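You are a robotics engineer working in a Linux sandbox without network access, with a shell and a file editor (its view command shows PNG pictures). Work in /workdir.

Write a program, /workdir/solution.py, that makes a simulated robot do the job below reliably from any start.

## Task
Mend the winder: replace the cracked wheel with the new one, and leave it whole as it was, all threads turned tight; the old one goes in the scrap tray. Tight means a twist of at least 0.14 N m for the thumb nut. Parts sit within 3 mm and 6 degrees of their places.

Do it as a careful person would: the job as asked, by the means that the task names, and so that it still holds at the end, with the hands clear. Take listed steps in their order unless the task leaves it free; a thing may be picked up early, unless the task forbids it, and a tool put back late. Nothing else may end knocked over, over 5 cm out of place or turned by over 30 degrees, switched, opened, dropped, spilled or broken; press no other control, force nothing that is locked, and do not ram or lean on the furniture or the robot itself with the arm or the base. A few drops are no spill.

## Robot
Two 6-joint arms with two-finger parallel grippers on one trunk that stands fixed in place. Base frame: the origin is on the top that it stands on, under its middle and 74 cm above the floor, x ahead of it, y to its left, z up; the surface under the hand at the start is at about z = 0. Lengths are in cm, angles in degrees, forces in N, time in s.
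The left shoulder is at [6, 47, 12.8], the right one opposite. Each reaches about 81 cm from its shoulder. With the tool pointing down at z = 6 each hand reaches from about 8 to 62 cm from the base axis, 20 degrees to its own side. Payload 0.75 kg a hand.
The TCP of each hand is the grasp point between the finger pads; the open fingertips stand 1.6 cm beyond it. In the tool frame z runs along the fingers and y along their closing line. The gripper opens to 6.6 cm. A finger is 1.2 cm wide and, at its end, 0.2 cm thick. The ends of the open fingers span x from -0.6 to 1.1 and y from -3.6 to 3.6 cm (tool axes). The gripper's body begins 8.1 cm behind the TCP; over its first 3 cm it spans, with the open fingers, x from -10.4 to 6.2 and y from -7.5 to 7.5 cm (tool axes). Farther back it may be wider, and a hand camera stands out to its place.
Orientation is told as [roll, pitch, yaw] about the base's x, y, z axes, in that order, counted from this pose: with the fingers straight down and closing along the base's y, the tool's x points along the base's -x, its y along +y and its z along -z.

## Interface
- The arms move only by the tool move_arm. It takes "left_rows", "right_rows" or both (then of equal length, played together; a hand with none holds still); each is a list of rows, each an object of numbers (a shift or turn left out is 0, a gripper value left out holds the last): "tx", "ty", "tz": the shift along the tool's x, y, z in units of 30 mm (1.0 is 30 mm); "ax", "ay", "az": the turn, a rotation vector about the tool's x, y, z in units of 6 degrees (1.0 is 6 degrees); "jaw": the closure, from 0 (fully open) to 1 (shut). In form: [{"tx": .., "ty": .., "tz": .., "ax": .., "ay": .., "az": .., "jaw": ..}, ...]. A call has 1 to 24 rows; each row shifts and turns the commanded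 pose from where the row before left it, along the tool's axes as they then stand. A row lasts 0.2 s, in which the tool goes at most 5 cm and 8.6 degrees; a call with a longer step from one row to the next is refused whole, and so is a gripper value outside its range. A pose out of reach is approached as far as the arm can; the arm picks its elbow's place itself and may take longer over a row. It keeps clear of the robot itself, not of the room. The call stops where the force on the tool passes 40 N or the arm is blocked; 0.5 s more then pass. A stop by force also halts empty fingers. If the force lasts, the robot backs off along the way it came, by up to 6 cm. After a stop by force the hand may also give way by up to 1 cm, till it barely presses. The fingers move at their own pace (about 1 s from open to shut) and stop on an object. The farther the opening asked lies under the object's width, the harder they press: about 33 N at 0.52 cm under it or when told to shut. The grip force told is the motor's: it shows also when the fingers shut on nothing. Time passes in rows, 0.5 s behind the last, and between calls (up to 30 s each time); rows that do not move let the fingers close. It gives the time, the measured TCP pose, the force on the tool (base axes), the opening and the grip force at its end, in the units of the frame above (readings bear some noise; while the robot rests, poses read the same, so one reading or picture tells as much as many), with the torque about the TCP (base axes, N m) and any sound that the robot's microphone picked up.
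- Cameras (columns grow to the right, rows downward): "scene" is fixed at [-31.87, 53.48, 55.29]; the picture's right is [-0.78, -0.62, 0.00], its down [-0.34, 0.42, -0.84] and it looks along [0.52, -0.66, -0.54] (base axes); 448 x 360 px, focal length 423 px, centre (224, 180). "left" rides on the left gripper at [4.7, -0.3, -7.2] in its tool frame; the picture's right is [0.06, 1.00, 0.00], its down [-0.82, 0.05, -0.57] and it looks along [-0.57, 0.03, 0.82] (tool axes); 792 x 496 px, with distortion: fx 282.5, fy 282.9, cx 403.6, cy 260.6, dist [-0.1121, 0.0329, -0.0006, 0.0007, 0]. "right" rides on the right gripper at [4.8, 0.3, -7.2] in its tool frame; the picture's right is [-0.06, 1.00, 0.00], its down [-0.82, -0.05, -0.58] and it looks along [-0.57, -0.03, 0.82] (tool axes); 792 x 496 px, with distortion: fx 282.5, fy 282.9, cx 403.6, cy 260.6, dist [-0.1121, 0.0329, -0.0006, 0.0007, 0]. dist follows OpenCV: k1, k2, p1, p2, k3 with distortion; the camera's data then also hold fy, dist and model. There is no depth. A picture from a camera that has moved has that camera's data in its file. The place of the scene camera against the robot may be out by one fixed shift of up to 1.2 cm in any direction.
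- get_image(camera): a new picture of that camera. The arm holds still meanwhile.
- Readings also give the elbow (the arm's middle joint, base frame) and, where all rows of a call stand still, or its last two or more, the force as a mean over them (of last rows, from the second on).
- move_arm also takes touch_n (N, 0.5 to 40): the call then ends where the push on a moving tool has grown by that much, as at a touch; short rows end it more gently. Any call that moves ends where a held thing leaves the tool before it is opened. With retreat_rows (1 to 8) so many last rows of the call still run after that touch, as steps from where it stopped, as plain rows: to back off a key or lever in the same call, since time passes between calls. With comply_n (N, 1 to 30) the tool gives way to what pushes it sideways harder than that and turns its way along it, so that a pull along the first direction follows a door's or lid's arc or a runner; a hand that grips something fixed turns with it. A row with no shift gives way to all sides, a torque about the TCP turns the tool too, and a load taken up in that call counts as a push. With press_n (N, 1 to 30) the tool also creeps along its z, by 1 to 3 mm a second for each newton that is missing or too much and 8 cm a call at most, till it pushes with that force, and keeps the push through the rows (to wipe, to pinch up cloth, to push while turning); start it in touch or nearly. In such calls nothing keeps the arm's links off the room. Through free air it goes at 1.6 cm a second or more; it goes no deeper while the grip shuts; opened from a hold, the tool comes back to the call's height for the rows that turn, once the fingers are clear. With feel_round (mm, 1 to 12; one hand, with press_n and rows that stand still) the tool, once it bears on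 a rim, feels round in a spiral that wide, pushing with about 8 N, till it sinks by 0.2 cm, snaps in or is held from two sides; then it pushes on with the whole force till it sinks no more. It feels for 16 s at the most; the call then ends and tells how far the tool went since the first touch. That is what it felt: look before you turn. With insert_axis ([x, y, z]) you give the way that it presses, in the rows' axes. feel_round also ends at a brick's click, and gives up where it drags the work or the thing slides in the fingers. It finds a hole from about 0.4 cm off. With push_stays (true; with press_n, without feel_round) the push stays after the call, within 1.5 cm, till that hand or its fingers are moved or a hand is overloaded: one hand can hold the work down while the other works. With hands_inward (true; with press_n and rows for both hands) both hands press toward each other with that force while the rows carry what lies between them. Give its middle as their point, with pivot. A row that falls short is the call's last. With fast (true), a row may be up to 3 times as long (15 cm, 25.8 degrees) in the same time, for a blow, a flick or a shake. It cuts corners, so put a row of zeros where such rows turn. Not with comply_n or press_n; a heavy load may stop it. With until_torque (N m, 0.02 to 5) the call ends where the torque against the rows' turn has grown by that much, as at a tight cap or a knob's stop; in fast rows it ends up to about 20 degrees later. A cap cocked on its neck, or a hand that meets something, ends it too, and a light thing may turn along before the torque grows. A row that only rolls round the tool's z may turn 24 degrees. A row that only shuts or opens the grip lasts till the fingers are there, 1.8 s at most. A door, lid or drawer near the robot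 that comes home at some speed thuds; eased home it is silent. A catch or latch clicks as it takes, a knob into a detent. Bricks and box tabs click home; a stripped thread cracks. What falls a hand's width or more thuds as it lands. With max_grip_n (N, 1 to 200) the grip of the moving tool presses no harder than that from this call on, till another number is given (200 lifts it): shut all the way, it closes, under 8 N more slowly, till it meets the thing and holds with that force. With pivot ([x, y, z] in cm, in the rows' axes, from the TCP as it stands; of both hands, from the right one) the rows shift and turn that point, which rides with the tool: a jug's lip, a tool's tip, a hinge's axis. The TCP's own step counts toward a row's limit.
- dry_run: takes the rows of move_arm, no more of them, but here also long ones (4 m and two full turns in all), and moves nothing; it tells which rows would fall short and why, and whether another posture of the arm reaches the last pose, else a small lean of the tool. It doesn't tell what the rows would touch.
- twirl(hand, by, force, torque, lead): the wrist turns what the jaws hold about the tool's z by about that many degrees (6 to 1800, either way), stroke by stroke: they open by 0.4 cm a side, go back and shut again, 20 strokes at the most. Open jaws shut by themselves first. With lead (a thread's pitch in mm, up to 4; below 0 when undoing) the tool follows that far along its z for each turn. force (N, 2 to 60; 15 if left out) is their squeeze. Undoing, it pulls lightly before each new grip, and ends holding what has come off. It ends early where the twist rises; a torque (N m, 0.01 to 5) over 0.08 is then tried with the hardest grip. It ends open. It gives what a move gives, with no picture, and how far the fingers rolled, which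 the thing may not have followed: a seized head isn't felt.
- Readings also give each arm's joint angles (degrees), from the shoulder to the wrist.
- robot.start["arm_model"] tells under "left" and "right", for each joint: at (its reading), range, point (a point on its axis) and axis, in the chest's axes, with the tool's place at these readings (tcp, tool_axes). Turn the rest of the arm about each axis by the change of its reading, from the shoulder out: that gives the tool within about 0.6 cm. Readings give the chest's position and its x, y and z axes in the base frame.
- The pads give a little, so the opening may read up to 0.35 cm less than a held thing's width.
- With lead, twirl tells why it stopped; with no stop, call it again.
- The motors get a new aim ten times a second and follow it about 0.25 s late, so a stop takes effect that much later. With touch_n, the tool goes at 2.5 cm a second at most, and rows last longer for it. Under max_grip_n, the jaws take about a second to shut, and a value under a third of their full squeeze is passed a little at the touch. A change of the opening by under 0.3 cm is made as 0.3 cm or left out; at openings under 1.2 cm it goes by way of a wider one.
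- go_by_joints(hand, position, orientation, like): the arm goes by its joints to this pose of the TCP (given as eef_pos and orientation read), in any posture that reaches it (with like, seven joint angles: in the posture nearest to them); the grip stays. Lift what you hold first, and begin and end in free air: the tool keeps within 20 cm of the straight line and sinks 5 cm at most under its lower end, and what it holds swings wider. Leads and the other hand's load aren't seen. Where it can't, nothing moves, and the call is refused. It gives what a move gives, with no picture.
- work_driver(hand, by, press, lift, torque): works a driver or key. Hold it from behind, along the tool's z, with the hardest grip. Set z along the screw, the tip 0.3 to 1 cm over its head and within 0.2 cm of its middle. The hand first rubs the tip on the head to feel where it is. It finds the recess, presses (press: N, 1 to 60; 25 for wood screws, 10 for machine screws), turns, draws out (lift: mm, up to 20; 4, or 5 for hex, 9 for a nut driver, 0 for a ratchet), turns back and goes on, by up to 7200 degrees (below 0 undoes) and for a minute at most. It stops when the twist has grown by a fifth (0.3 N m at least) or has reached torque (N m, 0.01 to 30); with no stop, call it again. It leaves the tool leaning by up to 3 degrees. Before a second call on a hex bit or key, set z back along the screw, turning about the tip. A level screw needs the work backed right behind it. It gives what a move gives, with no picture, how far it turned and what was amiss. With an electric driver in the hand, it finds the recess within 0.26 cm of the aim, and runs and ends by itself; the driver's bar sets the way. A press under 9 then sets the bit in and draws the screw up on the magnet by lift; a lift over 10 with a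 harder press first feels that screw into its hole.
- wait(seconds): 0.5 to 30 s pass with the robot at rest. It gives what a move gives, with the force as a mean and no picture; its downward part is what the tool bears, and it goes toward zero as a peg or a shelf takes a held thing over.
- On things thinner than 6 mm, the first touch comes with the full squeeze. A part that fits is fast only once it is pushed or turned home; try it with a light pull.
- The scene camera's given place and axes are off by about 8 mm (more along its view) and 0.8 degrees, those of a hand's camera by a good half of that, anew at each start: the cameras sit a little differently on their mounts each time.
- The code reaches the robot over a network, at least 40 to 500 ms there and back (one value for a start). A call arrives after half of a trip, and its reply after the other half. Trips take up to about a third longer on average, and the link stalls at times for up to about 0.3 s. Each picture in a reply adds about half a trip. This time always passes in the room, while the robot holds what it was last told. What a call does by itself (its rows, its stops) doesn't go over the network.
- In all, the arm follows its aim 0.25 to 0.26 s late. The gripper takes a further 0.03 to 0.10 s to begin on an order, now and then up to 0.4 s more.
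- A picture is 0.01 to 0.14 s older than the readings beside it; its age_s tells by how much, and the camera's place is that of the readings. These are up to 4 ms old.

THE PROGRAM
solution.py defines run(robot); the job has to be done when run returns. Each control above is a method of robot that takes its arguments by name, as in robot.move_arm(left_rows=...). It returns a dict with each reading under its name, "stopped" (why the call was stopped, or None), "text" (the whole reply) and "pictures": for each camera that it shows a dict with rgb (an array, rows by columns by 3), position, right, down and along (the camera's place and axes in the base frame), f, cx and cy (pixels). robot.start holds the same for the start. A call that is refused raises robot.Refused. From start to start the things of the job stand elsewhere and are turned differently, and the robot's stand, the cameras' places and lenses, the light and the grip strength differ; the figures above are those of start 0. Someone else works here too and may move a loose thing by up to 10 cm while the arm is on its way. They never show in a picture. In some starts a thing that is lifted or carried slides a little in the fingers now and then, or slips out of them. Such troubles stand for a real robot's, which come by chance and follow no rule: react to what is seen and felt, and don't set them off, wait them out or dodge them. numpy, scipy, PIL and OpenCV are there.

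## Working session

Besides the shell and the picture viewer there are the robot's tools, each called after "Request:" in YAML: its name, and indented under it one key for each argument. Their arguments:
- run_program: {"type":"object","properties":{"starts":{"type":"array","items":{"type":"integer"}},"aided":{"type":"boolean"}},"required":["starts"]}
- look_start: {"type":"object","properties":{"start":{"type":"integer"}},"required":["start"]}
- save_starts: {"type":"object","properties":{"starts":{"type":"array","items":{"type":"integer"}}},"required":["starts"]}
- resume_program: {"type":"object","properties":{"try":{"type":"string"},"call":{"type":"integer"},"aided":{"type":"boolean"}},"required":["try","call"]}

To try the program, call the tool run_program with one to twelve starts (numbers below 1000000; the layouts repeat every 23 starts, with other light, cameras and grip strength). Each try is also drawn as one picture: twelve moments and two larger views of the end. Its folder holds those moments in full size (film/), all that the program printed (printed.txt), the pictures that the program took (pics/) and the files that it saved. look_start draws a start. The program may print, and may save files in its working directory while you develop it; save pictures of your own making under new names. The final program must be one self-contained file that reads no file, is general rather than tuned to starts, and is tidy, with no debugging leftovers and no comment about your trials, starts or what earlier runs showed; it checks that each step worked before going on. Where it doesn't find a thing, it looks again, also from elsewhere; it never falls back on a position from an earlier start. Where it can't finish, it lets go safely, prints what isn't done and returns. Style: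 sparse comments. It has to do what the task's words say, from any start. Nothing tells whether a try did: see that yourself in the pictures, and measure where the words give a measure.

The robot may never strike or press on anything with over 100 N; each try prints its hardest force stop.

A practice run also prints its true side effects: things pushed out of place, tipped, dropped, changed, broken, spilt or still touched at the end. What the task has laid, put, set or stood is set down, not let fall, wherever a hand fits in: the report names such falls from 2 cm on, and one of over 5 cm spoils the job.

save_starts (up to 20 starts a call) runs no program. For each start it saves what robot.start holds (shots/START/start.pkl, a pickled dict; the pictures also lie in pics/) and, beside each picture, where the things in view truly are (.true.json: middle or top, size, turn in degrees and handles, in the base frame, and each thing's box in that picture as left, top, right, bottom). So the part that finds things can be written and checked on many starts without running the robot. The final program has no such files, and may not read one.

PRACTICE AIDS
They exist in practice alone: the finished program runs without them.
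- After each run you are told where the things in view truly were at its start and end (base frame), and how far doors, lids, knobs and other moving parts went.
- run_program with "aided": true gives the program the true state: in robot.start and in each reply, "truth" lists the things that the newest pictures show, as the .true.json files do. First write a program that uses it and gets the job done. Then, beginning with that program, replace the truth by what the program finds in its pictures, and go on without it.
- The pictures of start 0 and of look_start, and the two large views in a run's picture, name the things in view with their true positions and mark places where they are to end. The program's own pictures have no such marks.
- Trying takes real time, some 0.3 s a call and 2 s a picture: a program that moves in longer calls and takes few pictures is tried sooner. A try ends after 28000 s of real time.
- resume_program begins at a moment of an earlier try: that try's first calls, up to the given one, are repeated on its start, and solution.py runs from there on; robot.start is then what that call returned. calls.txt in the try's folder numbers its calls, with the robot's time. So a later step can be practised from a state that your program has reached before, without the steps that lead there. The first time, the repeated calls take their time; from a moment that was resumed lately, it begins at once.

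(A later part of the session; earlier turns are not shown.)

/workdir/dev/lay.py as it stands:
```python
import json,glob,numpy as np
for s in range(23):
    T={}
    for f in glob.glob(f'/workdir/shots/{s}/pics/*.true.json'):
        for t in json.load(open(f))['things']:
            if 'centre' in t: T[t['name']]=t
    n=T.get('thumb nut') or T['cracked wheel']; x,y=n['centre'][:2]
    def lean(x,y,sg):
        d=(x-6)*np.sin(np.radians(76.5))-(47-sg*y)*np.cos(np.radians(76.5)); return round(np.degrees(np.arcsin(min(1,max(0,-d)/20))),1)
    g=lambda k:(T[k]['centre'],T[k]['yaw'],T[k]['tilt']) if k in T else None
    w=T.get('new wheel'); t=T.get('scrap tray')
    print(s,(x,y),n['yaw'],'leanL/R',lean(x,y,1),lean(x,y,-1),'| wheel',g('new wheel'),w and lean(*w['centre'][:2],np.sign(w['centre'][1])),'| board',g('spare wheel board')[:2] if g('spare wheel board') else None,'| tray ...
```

```bash
cd /workdir; cat src/c_shapes.py src/d_arm.py
```

```text
# ---------------------------------------------------------------- the things

AXLE_TOP = 7.7


def finger_shape(opening):
    S = Shape()
    for s in (-1, 1):
        for a, b, out, n in (((-0.08, -0.006, 1.607), (0.62, -0.006, 1.607), (0, 0, 1), 5),
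                             ((-0.273, 0.016, 1.35), (-2.351, 0.599, -4.3), (-1, 0, 0), 30),
                             ((0.866, 0.3, 1.3), (1.453, 1.655, -1.7), (0, 1, 0), 16),
                             ((2.354, 1.1, -4.327), (2.51, 2.6, -4.327), (1, 0, 1), 12)):
            a, b = (np.add(p, (0, opening / 2, 0)) * (1, s, 1) for p in (a, b))
            S.line(a, b, n, np.multiply(out, (1, s, 1)), DARK)
    return S


def mask_fingers(view, tool, opening):
    blade = [(-0.4, -0.03, 1.7), (0.8, -0.03, 1.7), (0.8, 0.25, 1.7), (-0.4, 0.25, 1.7), (-2.7, 0.6, -5),
             (2.1, 0.6, -4), (2.1, 2.9, -4), (-2.7, 3, -5)]
    knuckle = [(2.4, 0.5, -4.2), (2.6, 4.2, -4.2), (3.1, 0.5, -5), (3.1, 4.2, -5), (-2, 0.7, -6), (-2, 4.2, -6), (2.5, 4.2, -6)]
    for s in (-1, 1):
        for hull in (blade, knuckle):
            X = np.add(hull, (0, opening / 2, 0)) * (1, s, 1)
            X = (X[:, None] + X[None]).reshape(-1, 3) / 2
            cv2.fillConvexPoly(view.mask, cv2.convexHull(view.project(apply(tool, X)).astype(np.int32)), 1)
    view.mask = cv2.dilate(view.mask, np.ones((5, 5), np.uint8))


def base_shape():
    """The winder without its loose parts; the origin is under the axle and x points to the spool pin's end."""
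    S = Shape()
    S.silhouette(rectangle(-6.48, 12.48, -6.58, 6.58, 1.43, (36, 26)), 0, 1.38, GREEN)
    S.edge(rectangle(3.9, 10.5, -5.95, -4.85, 0, (14, 3)), 1.49, YELLOW)
    S.edge(circle(1.3, 10.2, 3.8, 20), 1.49, RED)
    S.edge(circle(0.8, 10, -2.8, 12), 2.99, ANY, -1)
    S.edge(circle(1.03, 5.45, 0, 16), 4.33, ANY, -1)
    S.edge(circle(1.08, n=20), 1.75, YELLOW)
    S.edge(circle(0.295, n=10), AXLE_TOP, LIGHT)
    for y in (-5.41, 5.41):
        S.edge(circle(0.148, 0, y, 8), 5.16, LIGHT)
        S.edge(circle(0.78, 0, y, 12), 3.6)
        S.cylinders += [(0, y, 0.75, 1.4, 3.55), (0, y, 0.3, 3.5, 4.9)]
    S.cylinders += [(0, 0, 0.5, 1.8, 7.4), (5.45, 0, 1, 1, 4.2), (10.2, 3.8, 0.25, 1.4, 6.5), (10, -2.8, 0.8, 1.4, 2.85)]
    return S


def wheel_shape(tyre):
    S = Shape()
    S.silhouette(circle(4.2, n=60), 0.4, 1.02, tyre)
    S.edge(circle(3.7, n=60), 1.28, LIGHT)
    S.edge(circle(3.3, n=40), 1.28, DARK)
    S.edge(circle(1.36, n=24), 3.48)
    S.edge(circle(0.535, n=16), 3.48, DARK)
    S.cylinders += [(0, 0, 4.1, 0.2, 0.8), (0, 0, 1.36, 0, 3.4)]
    return S


def bridge_shape():
    S = Shape()
    S.silhouette(rectangle(-2.1, 2.1, -6.4, 6.4, 0, (8, 24)), 0.1, 1.03)
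    S.edge(circle(1.5, n=32), 1.03)
    for s in (-1, 1):
        S.edge(circle(0.385, 0, 5.41 * s, 10), 1.03, DARK)
        S.boxes += [np.sort([(-2.05, 1.5 * s, 0), (2.05, 6.35 * s, 0.95)], 0), np.sort([(1.5 * s, -1.5, 0), (2.05 * s, 1.5, 0.95)], 0)]
    return S


def crank_shape():
    S = Shape()
    S.edge(arc(circle(1.3, n=32), lambda out: abs(out[:, 1]) > 0.45), 1.04)
    S.edge(circle(0.528, n=16), 1.04, DARK)
    S.edge(arc(circle(1.48, 3.59, 0, 32), lambda out: out[:, 0] > -0.9), 0.96)
    S.edge(segment((-4.6, -0.565), (-1.4, -0.565), 10), 0.95)
    S.edge(segment((-1.4, 0.565), (-4.6, 0.565), 10), 0.95)
    S.edge(circle(0.6, -5.34, 0, 12), 3.72, ANY, -1)
    S.boxes += [np.array([(-6, -0.5, 0.1), (3, 0.5, 0.8)])]
    S.cylinders += [(0, 0, 1.25, 0, 0.9), (3.6, 0, 1.43, 0, 0.9), (-5.4, 0, 0.7, 0.7, 3.6)]
    return S


def nut_shape():
    S = Shape()
    S.edge(circle(1.343, n=32), 1.48, ANY, -1)
    S.edge(circle(1.37, n=32), 0.3, ANY, 1)
    S.edge(circle(0.44, n=16), 1.48, DARK)
    S.cylinders += [(0, 0, 1.33, 0, 1.45)]
    return S


def tray_shape():
    S = Shape()
    S.silhouette(rectangle(-6.5, 6.5, -6.5, 6.5, 1.0, (20, 20)), 0, 2.6, RED)
    return S


# ---------------------------------------------------------------- the arms

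JOINTS = [0, 1, 3, 4, 5, 6]
SLACK = rad([0.27, 0.72, 0.42, 0.2, 0.22, 0.35])
SWING_LIMIT = rad(76.0)
WRIST = (0, 0, -20)
OPEN = 6.6
ROW = ('tx', 'ty', 'tz', 'ax', 'ay', 'az')


class Arm:
    """One arm. T is the true tool pose: the readings, corrected by joint offsets that the camera measures."""

    def __init__(self, robot, side):
        self.robot, self.side, self.sign = robot, side, 1 if side == 'left' else -1
        model, chest = robot.start['arm_model'][side], np.array(robot.start['chest position'])
        self.q = self.zero = rad(model['at'])[JOINTS]
        self.limits = rad(model['range'])[JOINTS]
        self.points = np.array(model['point'])[JOINTS] + chest
        self.axes = np.array(model['axis'])[JOINTS]
        self.axes /= norm(self.axes, axis=1)[:, None]
        self.home = pose(Rotation.from_matrix(np.array(model['tool_axes']).T).as_matrix(), model['tcp'] + chest)
        right, along = np.array([0.06 * self.sign, 0.9982, 0]), np.array([-0.574, 0.0345 * self.sign, 0.818])
        self.mount = pose(Rotation.from_matrix(np.c_[right, np.cross(along, right), along]).as_matrix(),
                          (4.745, -0.28 * self.sign, -7.175))
        self.offset = np.zeros(6)
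        self.held, self.hold = None, None
        self.read(robot.start)
        self.aim = self.q.copy()

    def chain(self, q):
        """Tool pose and Jacobian at joint angles q."""
        G, axes, points = np.eye(4), [], []
        for axis, point, R in zip(self.axes, self.points, rot(self.axes * (q - self.zero)[:, None])):
            axes.append(G[:3, :3] @ axis)
            points.append(apply(G, point))
            G = G @ pose(R, point - R @ point)
        T, axes = G @ self.home, np.array(axes)
        return T, np.r_[np.cross(axes, T[:3, 3] - np.array(points)).T, axes.T]

    def solve(self, T, q):
        for _ in range(40):
            F, J = self.chain(q)
            step = np.linalg.solve(J, diff(F, T))
            q = q + step * min(1, 0.4 / max(abs(step).max(), 1e-9))
            if abs(step).max() < 1e-4:
                break
        return q

    def read(self, reply):
        side = self.side
        turn = Rotation.from_euler('xyz', reply[side + '_orientation'], degrees=True).as_matrix()
        self.q = self.solve(pose(turn @ DOWN, reply[side + '_eef_pos']), rad(reply[side + '_joint angles'])[JOINTS])
        self.force, self.torque = np.array(reply[side + '_ft_force']), np.array(reply[side + '_wrist_torque'])
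        self.opening, self.squeeze = reply[side + '_opening'], reply[side + '_grip_force']
        self.reply = reply

    @property
    def T(self):
        return self.chain(self.q + self.offset)[0]

    def swing(self, T):
        wrist = apply(T, WRIST) - self.points[1]
        return np.arctan2(-self.sign * wrist[1], wrist[0])

    def stretch(self, T):
        return norm(apply(T, WRIST) - self.points[1])

    def reaches(self, T, margin):
        """Whether the tool can be at T, with the shoulder's swing a margin (degrees) short of its limit."""
        swing = self.swing(T)
        roll = wrap(deg(swing) + self.sign * yaw_of(T @ pose(DOWN)))
        if not 19 < self.stretch(T) < 59 or swing - self.offset[0] > SWING_LIMIT - rad(margin) or abs(roll) > 160:
            return False
        q = self.solve(T, np.r_[swing, rad([0, 80, 0, 100, roll])]) - self.offset
        inside = (q > self.limits[:, 0] + rad(3)).all() and (q < self.limits[:, 1] - rad(3)).all()
        return inside and q[4] > rad(15) and abs(q[3]) < rad(80)

    def route(self, start, goal, step):
        """Poses on a straight line from start to goal, rolling the way that the wrist allows."""
        ends = []
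        for T in (start, goal):
            tilt = np.cross(T[:3, 2], UP)
            tilt *= np.arccos(min(1, -T[2, 2])) / max(norm(tilt), 1e-9)
            middle = -self.sign * deg(self.swing(T))
            yaw = middle + wrap(yaw_of(pose(rot(-tilt) @ T[:3, :3] @ DOWN)) - middle)
            ends.append(np.r_[T[:3, 3], tilt, rad(yaw)])
        d = ends[1] - ends[0]
        n = int(max(1, np.ceil(norm(d[:3]) / step), np.ceil(deg(norm(d[3:])) / 7)))
        return [pose(rot(v[3:6]) @ rot(UP * v[6]) @ DOWN, v[:3]) for v in np.linspace(ends[0], ends[1], n + 1)[1:]]

    def rows(self, aims):
        rows, last = [], self.chain(self.aim)[0]
        for aim in aims:
            T = self.chain(aim)[0]
            step = inv(last) @ T
            rows.append(dict(zip(ROW, map(float, np.r_[step[:3, 3] / 3, deg(rvec(step[:3, :3])) / 6]))))
            last = T
        return rows

    def send(self, rows, **options):
        self.read(self.robot.move_arm(**{self.side + '_rows': rows}, **options))
        return bool(self.reply['stopped']) or 'out of reach' in self.reply['text']

    def follow(self, poses, free=True, **options):
        """Go through true poses, leading each joint by its frictional slack. False if the move was cut short."""
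        q, aims, lead = self.q, [self.aim], np.zeros(6)
        for T in poses:
            before, q = q, self.solve(T, q + self.offset) - self.offset
            lead = np.clip(lead + (q - before) / rad(0.12), -1, 1)
            aim = q + lead * SLACK
            d = diff(self.chain(aims[-1])[0], self.chain(aim)[0])
            n = 1 + int(max(norm(d[:3]) / 4.7, deg(norm(d[3:])) / 8.3))
            aims += list(np.linspace(aims[-1], aim, n + 1)[1:])
        aims = aims[1:]
        for k in range(0, len(aims), 24):
            if self.send(self.rows(aims[k:k + 24]), **options):
                self.aim = self.q.copy()
                return False
            self.aim = aims[k:k + 24][-1]
        if free:
            lag = self.aim - self.q
            miss = np.where(abs(lead) == 1, lag - lead * SLACK, lag - np.clip(lag, -SLACK, SLACK))
            self.aim = self.aim - 0.5 * miss - 0.5 * (miss - np.clip(miss, -rad(0.4), rad(0.4)))
        return True

    def move(self, T, step=3.0, **options):
        return self.follow(self.route(self.T, T, step), **options)

    def lift(self, height, step=1.0, **options):
        return self.move(raised(self.T, height), step, **options)

    def roll(self, angle, **options):
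        """Turn the wrist alone, counter-clockwise seen from above."""
        n = int(np.ceil(abs(angle) / 23))
        stopped = self.send([dict(az=-angle / n / 6)] * n, **options)
        self.aim[5] = self.q[5] if stopped else self.aim[5] + self.sign * rad(angle)
        return not stopped

    def settle(self, T, within=0.07, tries=6, point=(0, 0, 0)):
        for _ in range(tries):
            e = apply(T, point) - apply(self.T, point)
            if norm(e * (1, 1, 0.5)) < within and deg(norm(diff(self.T, T)[3:])) < 1:
                return True
            self.move(T)
        return False

    def jaws(self, opening, newtons=200):
        self.send([dict(jaw=float(np.clip(1 - opening / OPEN, 0, 1)))], max_grip_n=newtons)

    def look(self):
        view = View(self.robot.get_image(camera=self.side)['pictures'][self.side], self.T @ self.mount)
        mask_fingers(view, self.T, self.opening)
        view.arm, view.q = self, self.q
        return view

    def camera(self, q):
        return self.chain(q + self.offset)[0] @ self.mount

    def calibrate(self, pic):
        """Find the camera's true mount from the outline of the fingers."""
        view, shape, cov = View(pic, self.mount), finger_shape(self.opening), spread(0.6, 0.6, self.mount[:3, 3])
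        guesses = [pose(p=self.mount[:3, :3] @ (a, b, c)) for a in (-0.4, 0.4) for b in (-0.4, 0.4) for c in (-1, 0, 1)]
        best = max((fit_shape(view, shape, T, cov, (), (24, 16, 10, 6, 4, 2, 2), np.eye(4)) for T in guesses), key=lambda f: f.count)
        if best.support > 0.6:
            self.mount = inv(best.T) @ self.mount
        return best.support > 0.6


def hand(point, yaw, lean=0.0, side=0.0):
    """Tool pose with the fingers down and closing across the direction yaw; the wrist leans toward yaw."""
    return pose(rot(UP * rad(yaw)) @ rot((0, rad(lean), 0)) @ rot((rad(side), 0, 0)) @ DOWN, point)
```

```bash
cd /workdir; cat src/e_site.py dev/hook.py dev/mk.sh
```

```text
# ---------------------------------------------------------------- the site

CELL = 0.5
TABLE = np.stack(np.meshgrid(np.arange(-4, 56, CELL), np.arange(-58, 58, CELL), [0.0], indexing='ij'), -1)[:, :, 0]
TENT = np.array([21.0, 9.65, 26.5])
BODY = np.array([(x, y, z) for x in (-10.4, 6.2) for y in (-7.5, 0, 7.5) for z in (-8.1, -12)]
                + [(x, y, 1.6) for x, y in circle(5, n=8)[0]] + [(x, y, -20) for x, y in circle(5, n=8)[0]])


class Site:
    """The winder's pose W, estimated together with both arms' joint offsets; the bare table; the leaflet."""

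    def __init__(self, arms):
        self.arms, self.W, self.leaflet = arms, None, None
        self.cov = np.diag(np.r_[rad(np.tile([2, 2, 2, 3, 3, 4], 2)), 0, 0, 0] ** 2)
        self.last = {arm: arm.q for arm in arms}
        self.wood, self.bare = {}, np.zeros(TABLE.shape[:2], bool)

    def loosen(self, shift, turn):
        self.cov[12:, 12:] += np.diag([shift, shift, rad(turn)]) ** 2

    def sensitivity(self, arm):
        H, k = np.zeros((6, 15)), 6 * self.arms.index(arm)
        H[:, k:k + 6] = swivel(arm.T[:3, 3] - self.W[:3, 3]) @ arm.chain(arm.q + arm.offset)[1]
        H[[0, 1, 5], [12, 13, 14]] = -1
        return H

    def expect(self, arm):
        """Allow for what the joints' errors may have changed by; gives how far off the winder may then appear."""
        k = 6 * self.arms.index(arm) + np.arange(6)
        self.cov[k, k] += (rad(0.08) + abs(arm.q - self.last[arm]) * (0.015, 0.015, 0.015, 0.01, 0.01, 0.002)) ** 2
        self.last[arm] = arm.q
        self.loosen(0.02, 0.05)
        H = self.sensitivity(arm)
        return 4 * H @ self.cov @ H.T + spread((0.3, 0.3, 0.1), (0.3, 0.3, 1))

    def update(self, arm, fit):
        """Kalman step from a fit of the winder in this arm's newest picture."""
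        seen, noise = inv(arm.T) @ fit.T, fit.cov + spread(0.005, 0.02)
        H, miss = self.sensitivity(arm), diff(fit.T, self.W)
        if miss @ np.linalg.solve(H @ self.cov @ H.T + noise, miss) > 40:
            self.loosen(norm(miss[:2]), deg(abs(miss[5])))
        total = np.zeros(15)
        for _ in range(3):
            H, miss = self.sensitivity(arm), diff(arm.T @ seen, self.W)
            gain = self.cov @ H.T @ inv(H @ self.cov @ H.T + noise)
            step = gain @ (miss + H @ total) - total
            total += step
            for k, each in enumerate(self.arms):
                each.offset = each.offset + step[6 * k:6 * k + 6]
            self.W = nudge(self.W, np.array([step[12], step[13], 0, 0, 0, step[14]]))
        self.cov -= gain @ H @ self.cov

    def learn_wood(self, view):
        pts, out = rectangle(-6.5, 12.5, -6.6, 6.6, 1.4)
        ring = np.vstack([pts + 2 * out, pts + 3.5 * out])
        uv = view.project(apply(self.W, np.c_[ring, np.zeros(len(ring))]))
        self.wood[view.arm] = np.median(view.sample(view.tints()[0], uv[view.clear(uv)][None])[0], 0)

    def bare_pixels(self, view):
        chroma, sharpness = view.tints()
        bare = (norm(chroma - self.wood[view.arm], axis=2) < 0.115) & (sharpness < 0.027)
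        return cv2.medianBlur(bare.astype(np.uint8), 5)

    def map_table(self, view):
        uv = view.project(TABLE)
        seen = view.clear(uv) & (norm(TABLE - view.C[:3, 3], axis=2) < 1.6 * view.C[2, 3])
        self.bare[seen] = (view.sample(cv2.erode(self.bare_pixels(view), np.ones((3, 3))), uv) > 0)[seen]

    def find_leaflet(self, views):
        """The tent-folded leaflet, if it stands beyond the winder: there the bare table ends along its front's outline."""
        along, up = np.linspace(-19, 19, 14), np.linspace(0.04, 0.4, 7)
        rings = [np.array([(x, -TENT[1] - 1.2 * d, -3.3 * min(d, 0)) for x in along]
                          + [(s * (TENT[0] + 1.2 * d), TENT[1] * (u - 1), TENT[2] * u) for s in (-1, 1) for u in up]) for d in (1.5, -0.7)]
        places = np.array([(x, y, 0) for x in np.arange(self.W[0, 3] + 16, 58) for y in np.arange(-20.0, 21)])
        masks, best = [self.bare_pixels(view) for view in views], 0.6
        for yaw in range(-114, -65, 3):
            agree, seen = np.zeros((2, len(places), len(rings[0])))
            for view, mask in zip(views, masks):
                outside, inside = (view.project(places[:, None] + apply(flat(yaw=yaw), ring)) for ring in rings)
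                clear = view.clear(outside) & view.clear(inside)
                agree += clear & (view.sample(mask, outside) > view.sample(mask, inside))
                seen += clear
            score = np.minimum(*(agree[:, k].sum(1) / (seen[:, k].sum(1) + 2) for k in (slice(14), slice(14, None))))
            score += 0.2 * agree.sum(1) / (seen.sum(1) + 2)
            if score.max() > best:
                best, self.leaflet = score.max(), flat(*places[score.argmax()], yaw)
        return best

    def clearance(self, poses):
        """The gripper's least distance from the leaflet at these tool poses."""
        if self.leaflet is None:
            return np.inf
        x, y, z = np.vstack([apply(inv(self.leaflet) @ T, BODY) for T in poses]).T
        gaps = np.array([abs(x) - TENT[0], 0.94 * (abs(y) - TENT[1] * (1 - z / TENT[2])), z - TENT[2]])
        return gaps.max(0).min()


# ---- dev hooks
import pickle as _pk, time as _time
_LOG = open('log.txt', 'w')
np.set_printoptions(suppress=True, linewidth=220, precision=2)
def log(*a): print(*a, file=_LOG, flush=True)
_N = [0]
def _ori(T): return Rotation.from_matrix(T[:3, :3] @ DOWN).as_euler('xyz', degrees=True).round(1)
def _notes(r): return [l for l in r['text'].split('\n') if l and not l.startswith(('left_', 'right_', 'chest', 't:')) and 'joints allow' not in l]
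_read = Arm.read
def _rd(s, r):
    _read(s, r)
    if 'truth' in r: s.truth = r['truth']
    log(f"   [{r['t']:.0f}] {s.side[0]}", s.T[:3, 3].round(2), _ori(s.T), 'F', s.force, 'M', s.torque, 'op', s.opening, s.squeeze, r['stopped'] or '', *(_notes(r) if r['t'] else []))
Arm.read = _rd
def _look(s):
    r = s.robot.get_image(camera=s.side); pic = r['pictures'][s.side]
    view = View(pic, s.T @ s.mount); mask_fingers(view, s.T, s.opening); _N[0] += 1
    if 'truth' in r: s.truth = r['truth']
    _pk.dump(dict(pic=pic, T=s.T, mount=s.mount, opening=s.opening, q=s.q, offset=s.offset, side=s.side, truth=r.get('truth'), t=s.reply['t']), open(f'v{_N[0]:03d}.pkl', 'wb'))
    log('   look', _N[0], s.side); view.n = _N[0]
    return view
Arm.look = _look
#!/bin/bash
cd /workdir; cat src/*.py dev/hook.py "$@" > solution.py; python -m py_compile solution.py
```

```bash
cd /workdir; ls dev runs; ls -t dev | head -20; cat dev/s1.py; cat dev/f4.py
```

```text
dev:
ba0.py
base0.py
base1.py
cal_f.py
cal_k.py
cal_p.py
cal_w.py
cams.pkl
e1.py
e2.py
e3.py
e4.py
e5.py
e6.py
e7.py
e8.py
f1.py
f2.py
f3.py
f4.py
hook.py
lay.py
lay2.py
lay3.py
ld.py
lib.py
ls15.py
mk.sh
mont.py
mounts.pkl
ppar.pkl
s1.py
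show.py
stiff.py
t1.py
t2.py
t3.py
tmpw.py
wobs.pkl

runs:
002_start1
004_start0
005_start0
006_start0
007_start0
008_start0
009_start0
009_start4
009_start9
010_start0
010_start19
010_start2
010_start8
011_start2
011_start8
012_start0
013_start0
014_start0
014_start19
014_start20
014_start4
015_start0
015_start19
015_start20
015_start4
016_start0
016_start19
016_start20
016_start27
016_start4
017_start0
017_start1
017_start10
017_start11
017_start2
017_start3
017_start4
017_start5
017_start6
017_start7
017_start8
017_start9
018_start12
018_start13
018_start14
018_start15
018_start16
018_start17
018_start18
018_start19
018_start20
018_start21
018_start22
018_start32
f4.py
f3.py
f2.py
cams.pkl
f1.py
s1.py
lay3.py
ppar.pkl
cal_p.py
show.py
ls15.py
t3.py
t2.py
tmpw.py
lay2.py
t1.py
mk.sh
hook.py
stiff.py
lay.py
def run(robot):
    L, R = Arm(robot, 'left'), Arm(robot, 'right')
    for a in (L, R): log(a.calibrate(robot.start['pictures'][a.side]))
    for a in (L, R):
        a.move(hand((26, 34 * a.sign, 25), 0, 0), 4.5); a.look()
    for a in (L, R):
        s = a.sign
        a.move(hand((20, 20 * s, 25), 0, 22), 4.5); a.look()
        a.move(hand((22, 4 * s, 24), 0, 5), 4.5); a.look()
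        a.move(hand((21, 16 * s, 24), -80 * s, 10), 4.5); a.look()
        a.move(hand((26, 34 * s, 25), 0, 0), 4.5)
exec(open('/workdir/dev/f1.py').read().split("if __name__")[0])
class Rb: pass
def arms_for(st):
    r = Rb(); r.start = pickle.load(open(f'/workdir/shots/{st % 23}/start.pkl', 'rb')); return [Arm(r, 'left'), Arm(r, 'right')]
def attach(d, arms):
    a = arms[d['side'] == 'right']; a.q, a.mount = d['q'], d['mount']
    v = View(d['pic'], a.T @ a.mount); mask_fingers(v, a.T, d['opening']); v.arm, v.q = a, a.q; return a, v
ims = []
for st in list(range(23)) + [32]:
    arms = arms_for(st); site = Site(arms); tr = truths(st); W0 = flat(*tr['thumb nut']['centre'][:2], 0, tr['thumb nut']['yaw']); row = []; t0 = time.time()
    views = [attach(load(st, n), arms)[1] for n in (1, 2)]
    for n in (3, 4, 6, 7):
        d = load(st, n); a, v = attach(d, arms)
        if site.W is None:
            f = find_winder(v, d); site.W = flat(*f.T[:2, 3], 0, yaw_of(f.T)); site.loosen(10, 20); site.expect(a)
        elif n == 6: site.expect(a); f = find_winder(v, d)
        else: f = best_fit(v, WINDER, [site.W], site.expect(a))
        m = diff(f.T, site.W); site.update(a, f); e = diff(W0, site.W); views.append(v)
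        row.append(f"{f.support:.2f} in {norm(m[:3]):.1f} W {e[0]:.1f},{e[1]:.1f},{deg(e[5]):.1f}")
    for v in views: v.C = v.arm.chain(v.q + v.arm.offset)[0] @ v.arm.mount
    site.learn_wood(views[3]); site.learn_wood(views[5])
    for k in (3, 5, 2, 4, 0, 1): site.map_table(views[k])
    t1 = time.time(); b = site.find_leaflet([views[k] for k in (0, 1, 2, 4)]); L = tr.get('winder leaflet')
    le = diff(flat(*L['centre'][:2], 0, L['yaw']), W0 @ inv(site.W) @ site.leaflet) if site.leaflet is not None else None
    print(st, '|'.join(row[1::2]), 'leaflet', round(b, 2), None if le is None else (le[:2].round(1), deg(le[5]).round()), round(time.time() - t1, 1), deg(arms[0].offset).round(1))
    ims.append(np.dstack([site.bare[::-1, ::-1].astype('uint8') * 200 + 20] * 3))
sheet([cv2.resize(np.pad(i, ((3,3),(3,3),(0,0)), constant_values=128), None, fx=1.9, fy=1.9) for i in ims], 4)
```

View /workdir/start0/pics/000_left.png

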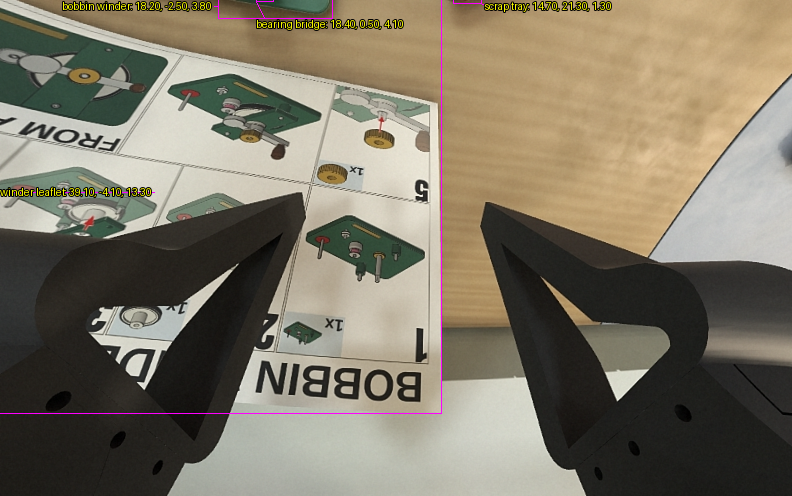

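View /workdir/start0/pics/000_scene.png

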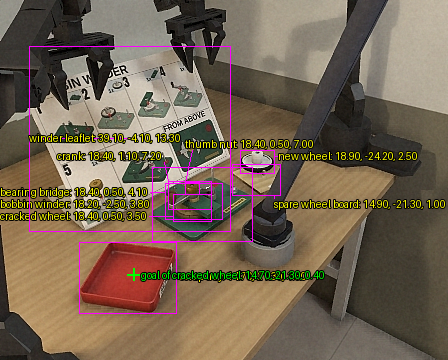

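```bash
cd /workdir; cat dev/t3.py; echo ------; cat dev/f1.py; echo -----; cat dev/f2.py; echo ----; cat dev/lib.py dev/show.py
```

```text
def run(robot):
    L, R, W = setup(robot); c = W[:3, 3]
    a, b = (L, R) if c[1] > 0 else (R, L); s = a.sign
    a.move(hand((24, 10 * s, 24), 0)) if 0 else None
    b.move(hand((28, 32 * b.sign, 27), 0))
    a.move(hand((24, 10 * s, 24), 0)); a.move(hand(c + (0, 0, 13), 13 * s, a.least_lean(c + (0, 0, 13), 13 * s) + 3)); locate(a, W, wide=True)
    a.jaws(3.9); z = 8.2; mid = 13.5 * s
    lean = max(a.least_lean(c + (0, 0, z), mid + d) for d in (-25, 25)); log('lean', lean)
    P = lambda y, dz=0: grip_at(c + (0, 0, 6.6 + dz), y, lean, x=0)
    a.move(P(mid - 20, 2.2)); locate(a, W); a.settle(P(mid - 20), .07, 4); a.jaws(0, 200)
    def rep(y, look):
        x = ''
        if look: a.look(); x = [(t['name'][:5], t['yaw'], t['centre'][:2]) for t in a.truth if t['name'] in ('thumb nut', 'crank', 'bobbin winder')]
        log('REP', round(y - mid), round(yaw_of(a.T @ pose(DOWN)) - mid, 1), 'Mt', round(a.torque @ a.T[:3, 2], 3), 'Mz', a.torque[2], 'pos', (a.T[:3, 3] - P(y)[:3, 3]).round(2), a.opening, a.squeeze, x)
    rep(mid - 20, 1)
    for k, d in enumerate([-19, -18, -17, -16, -14, -12, -10, -6, -2, 5, 12, 20, 12, 5, 0, -4, -8, -11, -14, -17, -20, -23]):
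        a.follow([P(mid + d)], free=False); rep(mid + d, k % 3 == 2)
    a.jaws(3.9); a.settle(P(mid + 20), .07, 4); a.jaws(0, 200); rep(mid + 20, 1)
    for k, d in enumerate([19, 18, 17, 15, 13, 10, 7, 4, 0, -5, -10, -15]):
        a.follow([P(mid + d)], free=False); rep(mid + d, k % 3 == 2)
        if a.opening < 2.5: break
    a.jaws(3.9)
------
exec(open('/workdir/dev/lib.py').read())
import time
WINDER = Shape((base_shape(), 0), (wheel_shape(ANY), 1.8), (bridge_shape(), 3.6), (crank_shape(), 5.3), (nut_shape(), 6.3))
def vw(d):
    v = View(d['pic'], d['T'] @ d['mount']); mask_fingers(v, d['T'], d['opening']); return v
def rund(st): return glob.glob(f'/workdir/runs/01[78]_start{st}')[0]
def load(st, n): return pickle.load(open(f'{rund(st)}/v{n:03d}.pkl', 'rb'))
def truths(st):
    out = {}
    for n in range(1, 9):
        for t in load(st, n)['truth']:
            if 'centre' in t: out[t['name']] = t
    return out
BASE = base_shape()
def find_winder(v, d):
    c = candidates(v, BASE, (16, 0, 0), 24, range(0, 360, 6), .6, 4)
    return best_fit(v, WINDER, c, spread((2, 2, .01), (.01, .01, 6)) + spread(1., 4., d['T'][:3, 3] - c[0][:3, 3]))
if __name__ == '__main__':
  out = {}
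  for st in list(range(23)) + [32]:
    tr = truths(st); row = []; t0 = time.time()
    for n in (3, 6, 4, 7):
        d = load(st, n); v = vw(d); f = find_winder(v, d); W = flat(*tr['thumb nut']['centre'][:2], 0, tr['thumb nut']['yaw'])
        out[st, n] = W @ inv(f.T) @ v.C
        row.append(f"{f.support:.2f} {f.count:3.0f}")
    print(st, ' | '.join(row), round(time.time() - t0, 1))
  pickle.dump(out, open('/workdir/dev/cams.pkl', 'wb'))
-----
exec(open('/workdir/dev/f1.py').read().split("if __name__")[0])
cams = pickle.load(open('/workdir/dev/cams.pkl', 'rb'))
TRAY, NEW, LEAF = tray_shape(), wheel_shape(DARK), leaflet_shape()
ims = []
for st in list(range(23)) + [32]:
    tr = truths(st); row = []; t0 = time.time()
    for n in (3, 6, 7):
        d = load(st, n); v = vw(d); v.C = cams[st, n]; items = []; s = 1 if n < 6 else -1
        for name, S, c, r, yaws, cell, cov in (('scrap tray', TRAY, (14, 24 * s, 0), 22, range(0, 90, 7), .6, spread((2, 2, .4), (1, 1, 8))), ('new wheel', NEW, (14, 24 * s, .6), 22, [0], .35, spread((1, 1, .7), (7, 7, 1))), ('winder leaflet', LEAF, (42, 0, 0), 14, range(-120, -59, 3), .6, spread((2, 2, .4), (1, 1, 4)))):
            if n == 7 and name != 'winder leaflet': continue
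            f = best_fit(v, S, candidates(v, S, c, r, yaws, cell, 4), cov); items.append((S, f.T))
            e = norm(f.T[:2, 3] - tr[name]['centre'][:2]) if name in tr else 99
            row.append(f"{name[:1]} {f.support:.2f} {f.count:3.0f} e{e:4.1f}")
        if st in (0, 3, 13, 16) and n != 7: ims.append(overlay(v, items, 1.15, (0, 0, 792, 400)))
    print(st, '|'.join(row), round(time.time() - t0, 1))
sheet(ims, 2)
----
import pickle, glob, sys, os
for f in sorted(glob.glob('/workdir/src/*.py')): exec(compile(open(f).read(), f, 'exec'))
from PIL import Image
np.set_printoptions(suppress=True, linewidth=200, precision=3)
def readpose(d, h): return pose(Rotation.from_euler('xyz', d[h+'_orientation'], degrees=True).as_matrix() @ DOWN, d[h+'_eef_pos'])
def ld(f):
    d = pickle.load(open(f, 'rb')); return d, d['pictures'][d['hand']]
def overlay(view, items, scale=2, crop=None, gamma=0.8):
    im = (255*(view.rgb/255.)**gamma).astype('uint8')
    im = cv2.resize(im, None, fx=scale, fy=scale, interpolation=cv2.INTER_CUBIC)
    for k, (shape, T) in enumerate(items):
        idx = view.visible(shape, T, [o for j, o in enumerate(items) if j != k])
        if not len(idx): continue
        uv, n = view.normals(shape, T, idx); off, w = view.find_edges(uv, n, shape.colour[idx], 2)
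        for p, o, ww in zip(uv, off, w):
            c = (0,255,0) if ww > .5 and abs(o) < 1.1 else ((255,255,0) if ww > .1 and abs(o) < 1.1 else (255,0,255))
            cv2.circle(im, tuple((((p+.5)*scale-.5)*8).round().astype(int)), 10, c, -1, cv2.LINE_AA, 3)
    if crop: im = im[int(crop[1]*scale):int(crop[3]*scale), int(crop[0]*scale):int(crop[2]*scale)]
    return im
def sheet(ims, cols=2, out='/workdir/pics/m.png'):
    h = max(i.shape[0] for i in ims); w = max(i.shape[1] for i in ims)
    W = np.zeros((h*((len(ims)+cols-1)//cols), w*cols, 3), 'uint8')
    for k, i in enumerate(ims): W[(k//cols)*h:(k//cols)*h+i.shape[0], (k%cols)*w:(k%cols)*w+i.shape[1]] = i
    Image.fromarray(W).save(out)
def calibrate(build, par, free, obs, iters=(6,4,3,2,2), verbose=True):
    """obs: list of dict(s=[(view, extra, others)], T, prior, anchor); build(par, extra)->Shape"""
    for reach in iters:
        Hs = np.zeros((len(free),)*2); gs = np.zeros(len(free)); keep = []; allr = []; cache = {}
        for o in obs:
            T = o['T']; Haa = o['prior'].copy(); ga = o['prior']@diff(o.get('anchor', T), T); Hab = np.zeros((6, len(free)))
            for view, extra, others in o['s']:
                if extra not in cache: cache[extra] = build(par, extra), [build({**par, k: par[k]+1e-3}, extra) for k in free]
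                S, SS = cache[extra]
                idx = view.visible(S, T, others)
                if not len(idx): continue
                uv, n = view.normals(S, T, idx)
                off, wt = view.find_edges(uv, n, S.colour[idx], reach)
                r = -off; w = wt/(1+(r/(.4*reach))**2)**2
                f = lambda s, U: ((view.project(apply(U, s.P[idx]))-uv)*n).sum(1)
                A = np.stack([f(S, nudge(T, e*1e-4))/1e-4 for e in np.eye(6)], 1); B = np.stack([f(s, T)/1e-3 for s in SS], 1)
                Haa += A.T@(A*w[:, None]); Hab += A.T@(B*w[:, None]); ga += A.T@(w*r)
                Hs += B.T@(B*w[:, None]); gs += B.T@(w*r); allr.append(r[wt > .5])
            Hs -= Hab.T@np.linalg.solve(Haa, Hab); gs -= Hab.T@np.linalg.solve(Haa, ga)
            keep.append((Haa, Hab, ga))
        Hs += np.eye(len(free))*20
        dp = -np.linalg.solve(Hs, gs)
        for k, d in zip(free, dp): par[k] += d
        for o, (Haa, Hab, ga) in zip(obs, keep): o['T'] = nudge(o['T'], -np.linalg.solve(Haa, ga+Hab@dp))
        allr = np.concatenate(allr)
    sd = np.sqrt(np.diag(inv(Hs)))
    if verbose: print('mad', np.median(abs(allr)).round(3), len(allr)); print(', '.join(f'{k}={par[k]:.3f}({s:.3f})' for k, s in zip(free, sd)))
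    return par
exec(open('/workdir/dev/lib.py').read())
import argparse
ap = argparse.ArgumentParser(); ap.add_argument('run'); ap.add_argument('n', nargs='+', type=int); ap.add_argument('-c', type=int, default=3); ap.add_argument('-s', type=float, default=1); ap.add_argument('-b', type=int, nargs=4, default=[0,0,792,496]); ap.add_argument('-g', type=float, default=.8)
a = ap.parse_args(); ims = []
for n in a.n:
    d = pickle.load(open(f'{a.run}/v{n:03d}.pkl','rb')); im = d['pic']['rgb'][a.b[1]:a.b[3], a.b[0]:a.b[2]]
    im = cv2.resize((255*(im/255.)**a.g).astype('uint8'), None, fx=a.s, fy=a.s, interpolation=cv2.INTER_CUBIC if a.s>1 else cv2.INTER_AREA)
    cv2.putText(im, str(n), (4,18), 0, .6, (255,255,0), 2); ims.append(im)
sheet(ims, a.c)
```

```bash
cd /workdir; cat dev/t2.py; echo -----; cat dev/lay3.py; python dev/lay.py 2>/dev/null | head -30
```

```text
def run(robot):
    L, R, W = setup(robot); c = W[:3, 3]
    a, b = (L, R) if c[1] > 0 else (R, L); s = a.sign
    b.move(hand((28, 32 * b.sign, 27), 0))
    a.move(hand((24, 10 * s, 24), 0)); a.move(hand(c + (0, 0, 13), 13 * s, a.least_lean(c + (0, 0, 13), 13 * s) + 3)); locate(a, W, wide=True)
    a.jaws(3.9); z = 8.35
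    lean, mid, half = plan_strokes(a, c + (0, 0, z)); log('strokes', lean, mid, half)
    a.move(hand(c + (0, 0, 11.5), mid - half / 2, lean))
    a.move(hand(c + (0, 0, 10.5), mid - half, lean)); locate(a, W)
    a.settle(hand(c + (0, 0, z), mid - half, lean), .1, 3)
    done = 0
    for k in range(24):
        a.jaws(0, 25 if k == 0 else 12); rise = .125 * 2 * half / 360
        stroke(a, c + (0, 0, z), mid - half, mid + half, lean, rise); z += rise; done += 2 * half
        if done > 5.7 * 360:
            T = a.T; a.move(shifted(T, (0, 0, .6)), free=False)
            if a.T[2, 3] > T[2, 3] + .25: break
            a.move(T, free=False)
        a.jaws(3.9)
        if lean and k % 3 == 2: W = refit(a, W); c = W[:3, 3]; tr(a, 'thumb nut', 'bobbin winder', 'crank')
        stroke(a, c + (0, 0, z), mid + half, mid - half, lean, free=True)
    a.move(shifted(a.T, (0, 0, 3.5))); a.look(); tr(a, 'thumb nut', 'bobbin winder', 'crank')
    a.move(hand(c + (0, 0, 13), mid if lean else 0, lean)); a.look()
    spot = np.array([27, 39 * s, 0]); a.move(hand(spot + (0, 0, 13), 0, lean))
    set_down(a, hand(spot + (0, 0, 8.35 - 6.3), 0, lean)); a.jaws(4.5); a.look(); a.move(shifted(a.T, (0, 0, 4))); a.look(); tr(a, 'thumb nut')
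    a.move(hand(spot + (0, 0, 13), 0, lean)); a.look(); a.jaws(6.6)
    a.move(hand(c + (0, 0, 13), 13 * s, lean)); W = refit(a, W); c = W[:3, 3]
    if lean: orbit(a, c, 11.5, [(0, 0), (0, 30), (-50 * s, 0), (50 * s, 0)])
    log('CRANK'); G = crank_grip(a, W); a.jaws(4.2); a.move(up(G, 4.5)); W = refit(a, W); c = W[:3, 3]; G = crank_grip(a, W)
    a.settle(up(G, 2), .1, 3); a.move(G); a.look(); a.jaws(0, 25); a.look(); a.move(up(G, 3.5), step=.5, free=False); a.look(); tr(a, 'crank', 'bobbin winder')
    a.move(up(G, 6)); a.look(); tr(a, 'crank')
    spot = np.array([35, 44 * s, 0]); P = shifted(G, spot - c); a.move(up(P, 6)); set_down(a, up(P, -5.3)); tr(a, 'crank'); a.jaws(4.5); a.look(); a.move(up(a.T, 4)); a.look(); tr(a, 'crank')
    orbit(a, spot, 8, [(0, 0), (-60 * s, 0), (0, 25)]); a.move(hand(spot + (0, 0, 14), 0))
    log('BRIDGE'); a.jaws(5.6); yaw = wrap(yaw_of(W) + 90, 180); lean = a.least_lean(c + (0, 0, 5), yaw); lean += 2 * bool(lean)
    a.move(hand(c + (0, 0, 13), yaw, lean)); W = refit(a, W); c = W[:3, 3]
    orbit(a, c, 10.5, [(0, 30), (-50 * s, 0), (-90 * s, 0)])
    G = grip_at(c + (0, 0, 3.6), yaw, lean); a.move(up(G, 5)); a.settle(up(G, 3), .1, 3); a.look(); a.move(G); a.look(); a.jaws(0, 25); a.look()
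    a.move(up(G, 2.5), step=.5, free=False); a.look(); tr(a, 'bearing bridge', 'bobbin winder', 'cracked wheel'); a.move(up(G, 5), step=.5); a.look(); a.move(up(G, 8)); a.look(); tr(a, 'bearing bridge')
    spot = np.array([27, 52 * s, 0]); P = shifted(G, spot - c); a.move(up(P, 8)); set_down(a, up(P, -3.6)); a.jaws(6); a.look(); a.move(up(a.T, 4)); a.look(); tr(a, 'bearing bridge')
    orbit(a, spot, 8, [(0, 0), (-60 * s, 0)]); a.move(hand(spot + (0, 0, 14), 0))
    log('WHEEL'); a.jaws(4.5); yaw = 13 * s; lean = a.least_lean(c + (0, 0, 5), yaw); lean += 2 * bool(lean)
    a.move(hand(c + (0, 0, 13), yaw, lean)); W = refit(a, W); c = W[:3, 3]
    orbit(a, c, 10.5, [(0, 30), (-50 * s, 0), (-90 * s, 0), (-90 * s, -20)])
    G = grip_at(c + (0, 0, 3.9), yaw, lean); a.move(up(G, 5)); a.settle(up(G, 3), .1, 3); a.look(); a.move(G); a.look(); a.jaws(0, 25); a.look()
    a.move(up(G, 3), step=.5, free=False); a.look(); tr(a, 'bobbin winder', 'cracked wheel'); a.move(up(G, 7), step=.5); a.look(); a.move(up(G, 9)); a.look(); tr(a, 'cracked wheel')
    spot = np.array([38, 33 * s, 0]); P = shifted(G, spot - c); a.move(up(shifted(P, (-8, 0, 0)), 9)); a.move(up(P, 9)); set_down(a, up(P, -1.8)); a.jaws(5); a.look(); a.move(up(a.T, 4)); a.look(); tr(a, 'cracked wheel')
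    a.move(hand((28, 30 * s, 16), 0)); a.jaws(6.6); a.move(hand(c + (0, 0, 13), yaw, lean)); W = refit(a, W); c = W[:3, 3]
    orbit(a, c, 10.5, [(0, 0), (0, 30), (-50 * s, 0), (-90 * s, 0), (-90 * s, -20), (50 * s, 0)])
    log('END')
-----
exec(open('/workdir/dev/lib.py').read())
import json
def truths(st):
    out = {}
    for f in glob.glob(f'/workdir/shots/{st}/pics/*.true.json'):
        j = json.load(open(f)); j = j if isinstance(j, list) else j.get('things', j)
        for t in j:
            if 'centre' in t: out[t['name']] = t
    return out
if __name__ == '__main__':
  for st in range(23):
    t = truths(st); L = t.get('winder leaflet')
    if not L: print(st, 'no leaflet'); continue
    F = inv(flat(*L['centre'][:2], 0, L['yaw']))
    row = []
    for name, z in (('thumb nut', 16.4), ('thumb nut', 13.3), ('new wheel', 12), ('scrap tray', 12.4)):
        p = apply(F, t[name]['centre']); half = 9.65 * (1 - z / 26.5)
        row.append(np.hypot(max(abs(p[0]) - 21, 0), abs(p[1]) - half))
    print(st, L['centre'][:2], L['yaw'], np.round(row, 1), 'axle to foot', round(abs(apply(F, t['thumb nut']['centre'])[1]) - 9.65, 1))
0 (18.4, 0.5) -94.0 leanL/R 0.0 0.0 | wheel ([18.9, -24.2, 2.5], -16.0, 0) 0.0 | board ([14.9, -21.3, 1.0], -106.0) | tray [14.7, 21.3] 0.0
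1 (15.4, 5.5) -101.0 leanL/R 1.6 9.0 | wheel ([18.9, -15.8, 2.5], 39.0, 0) 0.0 | board ([13.1, -19.2, 1.0], -99.0) | tray [15.4, 24.7] 0.0
2 (19.4, 1.1) -108.0 leanL/R 0.0 0.0 | wheel ([13.3, -30.4, 2.5], 159.0, 0) 0.0 | board ([18.5, -31.2, 1.0], -106.0) | tray [17.1, 20.5] 0.0
3 (19.7, 0.8) -126.0 leanL/R 0.0 0.0 | wheel ([16.5, -33.0, 2.4], -142.0, 10) 0.0 | board ([20.1, -26.0, 1.0], -75.0) | tray [21.9, 21.5] 0.0
4 (12.8, 3.2) -86.0 leanL/R 10.4 14.8 | wheel ([15.0, -24.4, 2.5], 163.0, 0) 0.0 | board ([19.5, -22.8, 1.0], -102.0) | tray [17.9, 27.9] 0.0
5 (17.2, 6.0) -85.0 leanL/R 0.0 4.2 | wheel ([19.1, -24.7, 2.5], -63.0, 0) 0.0 | board ([15.7, -18.8, 1.0], -103.0) | tray [14.1, 25.7] 0.0
6 (23.7, -4.3) -100.0 leanL/R 0.0 0.0 | wheel ([23.9, -28.9, 2.5], 33.0, 0) 0.0 | board ([19.5, -30.3, 1.0], -95.0) | tray [13.1, 14.5] 2.0
7 (16.2, -5.3) -72.0 leanL/R 6.6 0.0 | wheel ([14.5, -34.2, 2.4], 77.0, 9) 0.0 | board ([21.5, -28.8, 1.0], -95.0) | tray [21.1, 16.1] 0.0
8 (19.3, 1.1) -92.0 leanL/R 0.0 0.0 | wheel ([16.8, -27.9, 2.5], 121.0, 0) 0.0 | board ([17.1, -21.8, 1.0], -64.0) | tray [8.6, 21.7] 9.7
9 (16.0, -5.5) 105.0 leanL/R 7.3 0.0 | wheel ([0.2, 26.0, 2.4], -1.0, 10) 31.8 | board ([6.0, 20.8, 1.0], 84.0) | tray [6.1, -24.5] 14.9
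10 (13.8, 2.5) -80.0 leanL/R 8.1 11.5 | wheel ([13.2, -28.0, 2.4], -59.0, 10) 0.0 | board ([20.2, -30.9, 1.0], -81.0) | tray [21.8, 20.5] 0.0
11 (15.1, 3.5) -86.0 leanL/R 3.7 8.5 | wheel ([12.8, -21.0, 2.2], -130.0, 7) 0.0 | board ([18.5, -27.4, 1.0], -121.0) | tray [16.4, 24.6] 0.0
12 (24.4, -1.0) -105.0 leanL/R 0.0 0.0 | wheel ([21.2, -25.5, 2.5], 72.0, 0) 0.0 | board ([23.0, -30.5, 1.0], -105.0) | tray [13.9, 17.1] 0.0
13 (14.9, -1.1) -64.0 leanL/R 7.4 5.9 | wheel ([10.5, -26.7, 2.5], 148.0, 0) 1.0 | board ([15.7, -26.2, 1.0], -87.0) | tray [9.7, 27.5] 2.7
14 (21.5, 7.4) -86.0 leanL/R 0.0 0.0 | wheel ([18.6, -16.7, 2.4], 118.0, 9) 0.0 | board ([17.1, -23.2, 1.0], -109.0) | tray [15.0, 25.0] 0.0
15 (17.0, -4.4) -58.0 leanL/R 3.7 0.0 | wheel ([25.6, -33.5, 1.7], 24.0, 0) 0.0 | board ([14.1, -28.4, 1.0], -78.0) | tray [15.7, 22.8] 0.0
16 (16.7, -2.0) -92.0 leanL/R 3.0 0.3 | wheel ([26.2, -27.0, 2.4], 34.0, 10) 0.0 | board ([20.2, -25.3, 1.0], -100.0) | tray [16.1, 22.2] 0.0
17 (14.5, 1.4) -75.0 leanL/R 6.8 8.7 | wheel ([26.4, -33.9, 2.5], -132.0, 0) 0.0 | board ([21.8, -32.7, 1.0], -75.0) | tray [19.2, 19.4] 0.0
18 (15.7, -1.2) -41.0 leanL/R 5.2 3.6 | wheel ([19.3, -27.1, 2.5], -50.0, 0) 0.0 | board ([23.8, -23.8, 1.0], -64.0) | tray [20.4, 18.7] 0.0
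19 (18.3, -1.3) -80.0 leanL/R 0.0 0.0 | wheel ([19.9, -27.0, 2.5], -56.0, 0) 0.0 | board ([15.5, -25.3, 1.0], -70.0) | tray [11.5, 15.8] 5.6
20 (14.6, -0.3) -68.0 leanL/R 7.7 7.3 | wheel ([13.7, -31.9, 2.5], 44.0, 0) 0.0 | board ([17.2, -25.7, 1.0], -72.0) | tray [12.3, 22.4] 0.0
21 (18.0, 2.3) -81.0 leanL/R 0.0 0.0 | wheel ([20.7, -22.4, 2.3], -164.0, 8) 0.0 | board ([13.7, -24.3, 1.0], -64.0) | tray [15.1, 27.2] 0.0
22 (15.0, -1.7) -58.0 leanL/R 7.5 5.2 | wheel ([24.6, -27.5, 2.5], -15.0, 0) 0.0 | board ([19.8, -26.0, 1.0], -102.0) | tray [14.5, 16.8] 0.0
```

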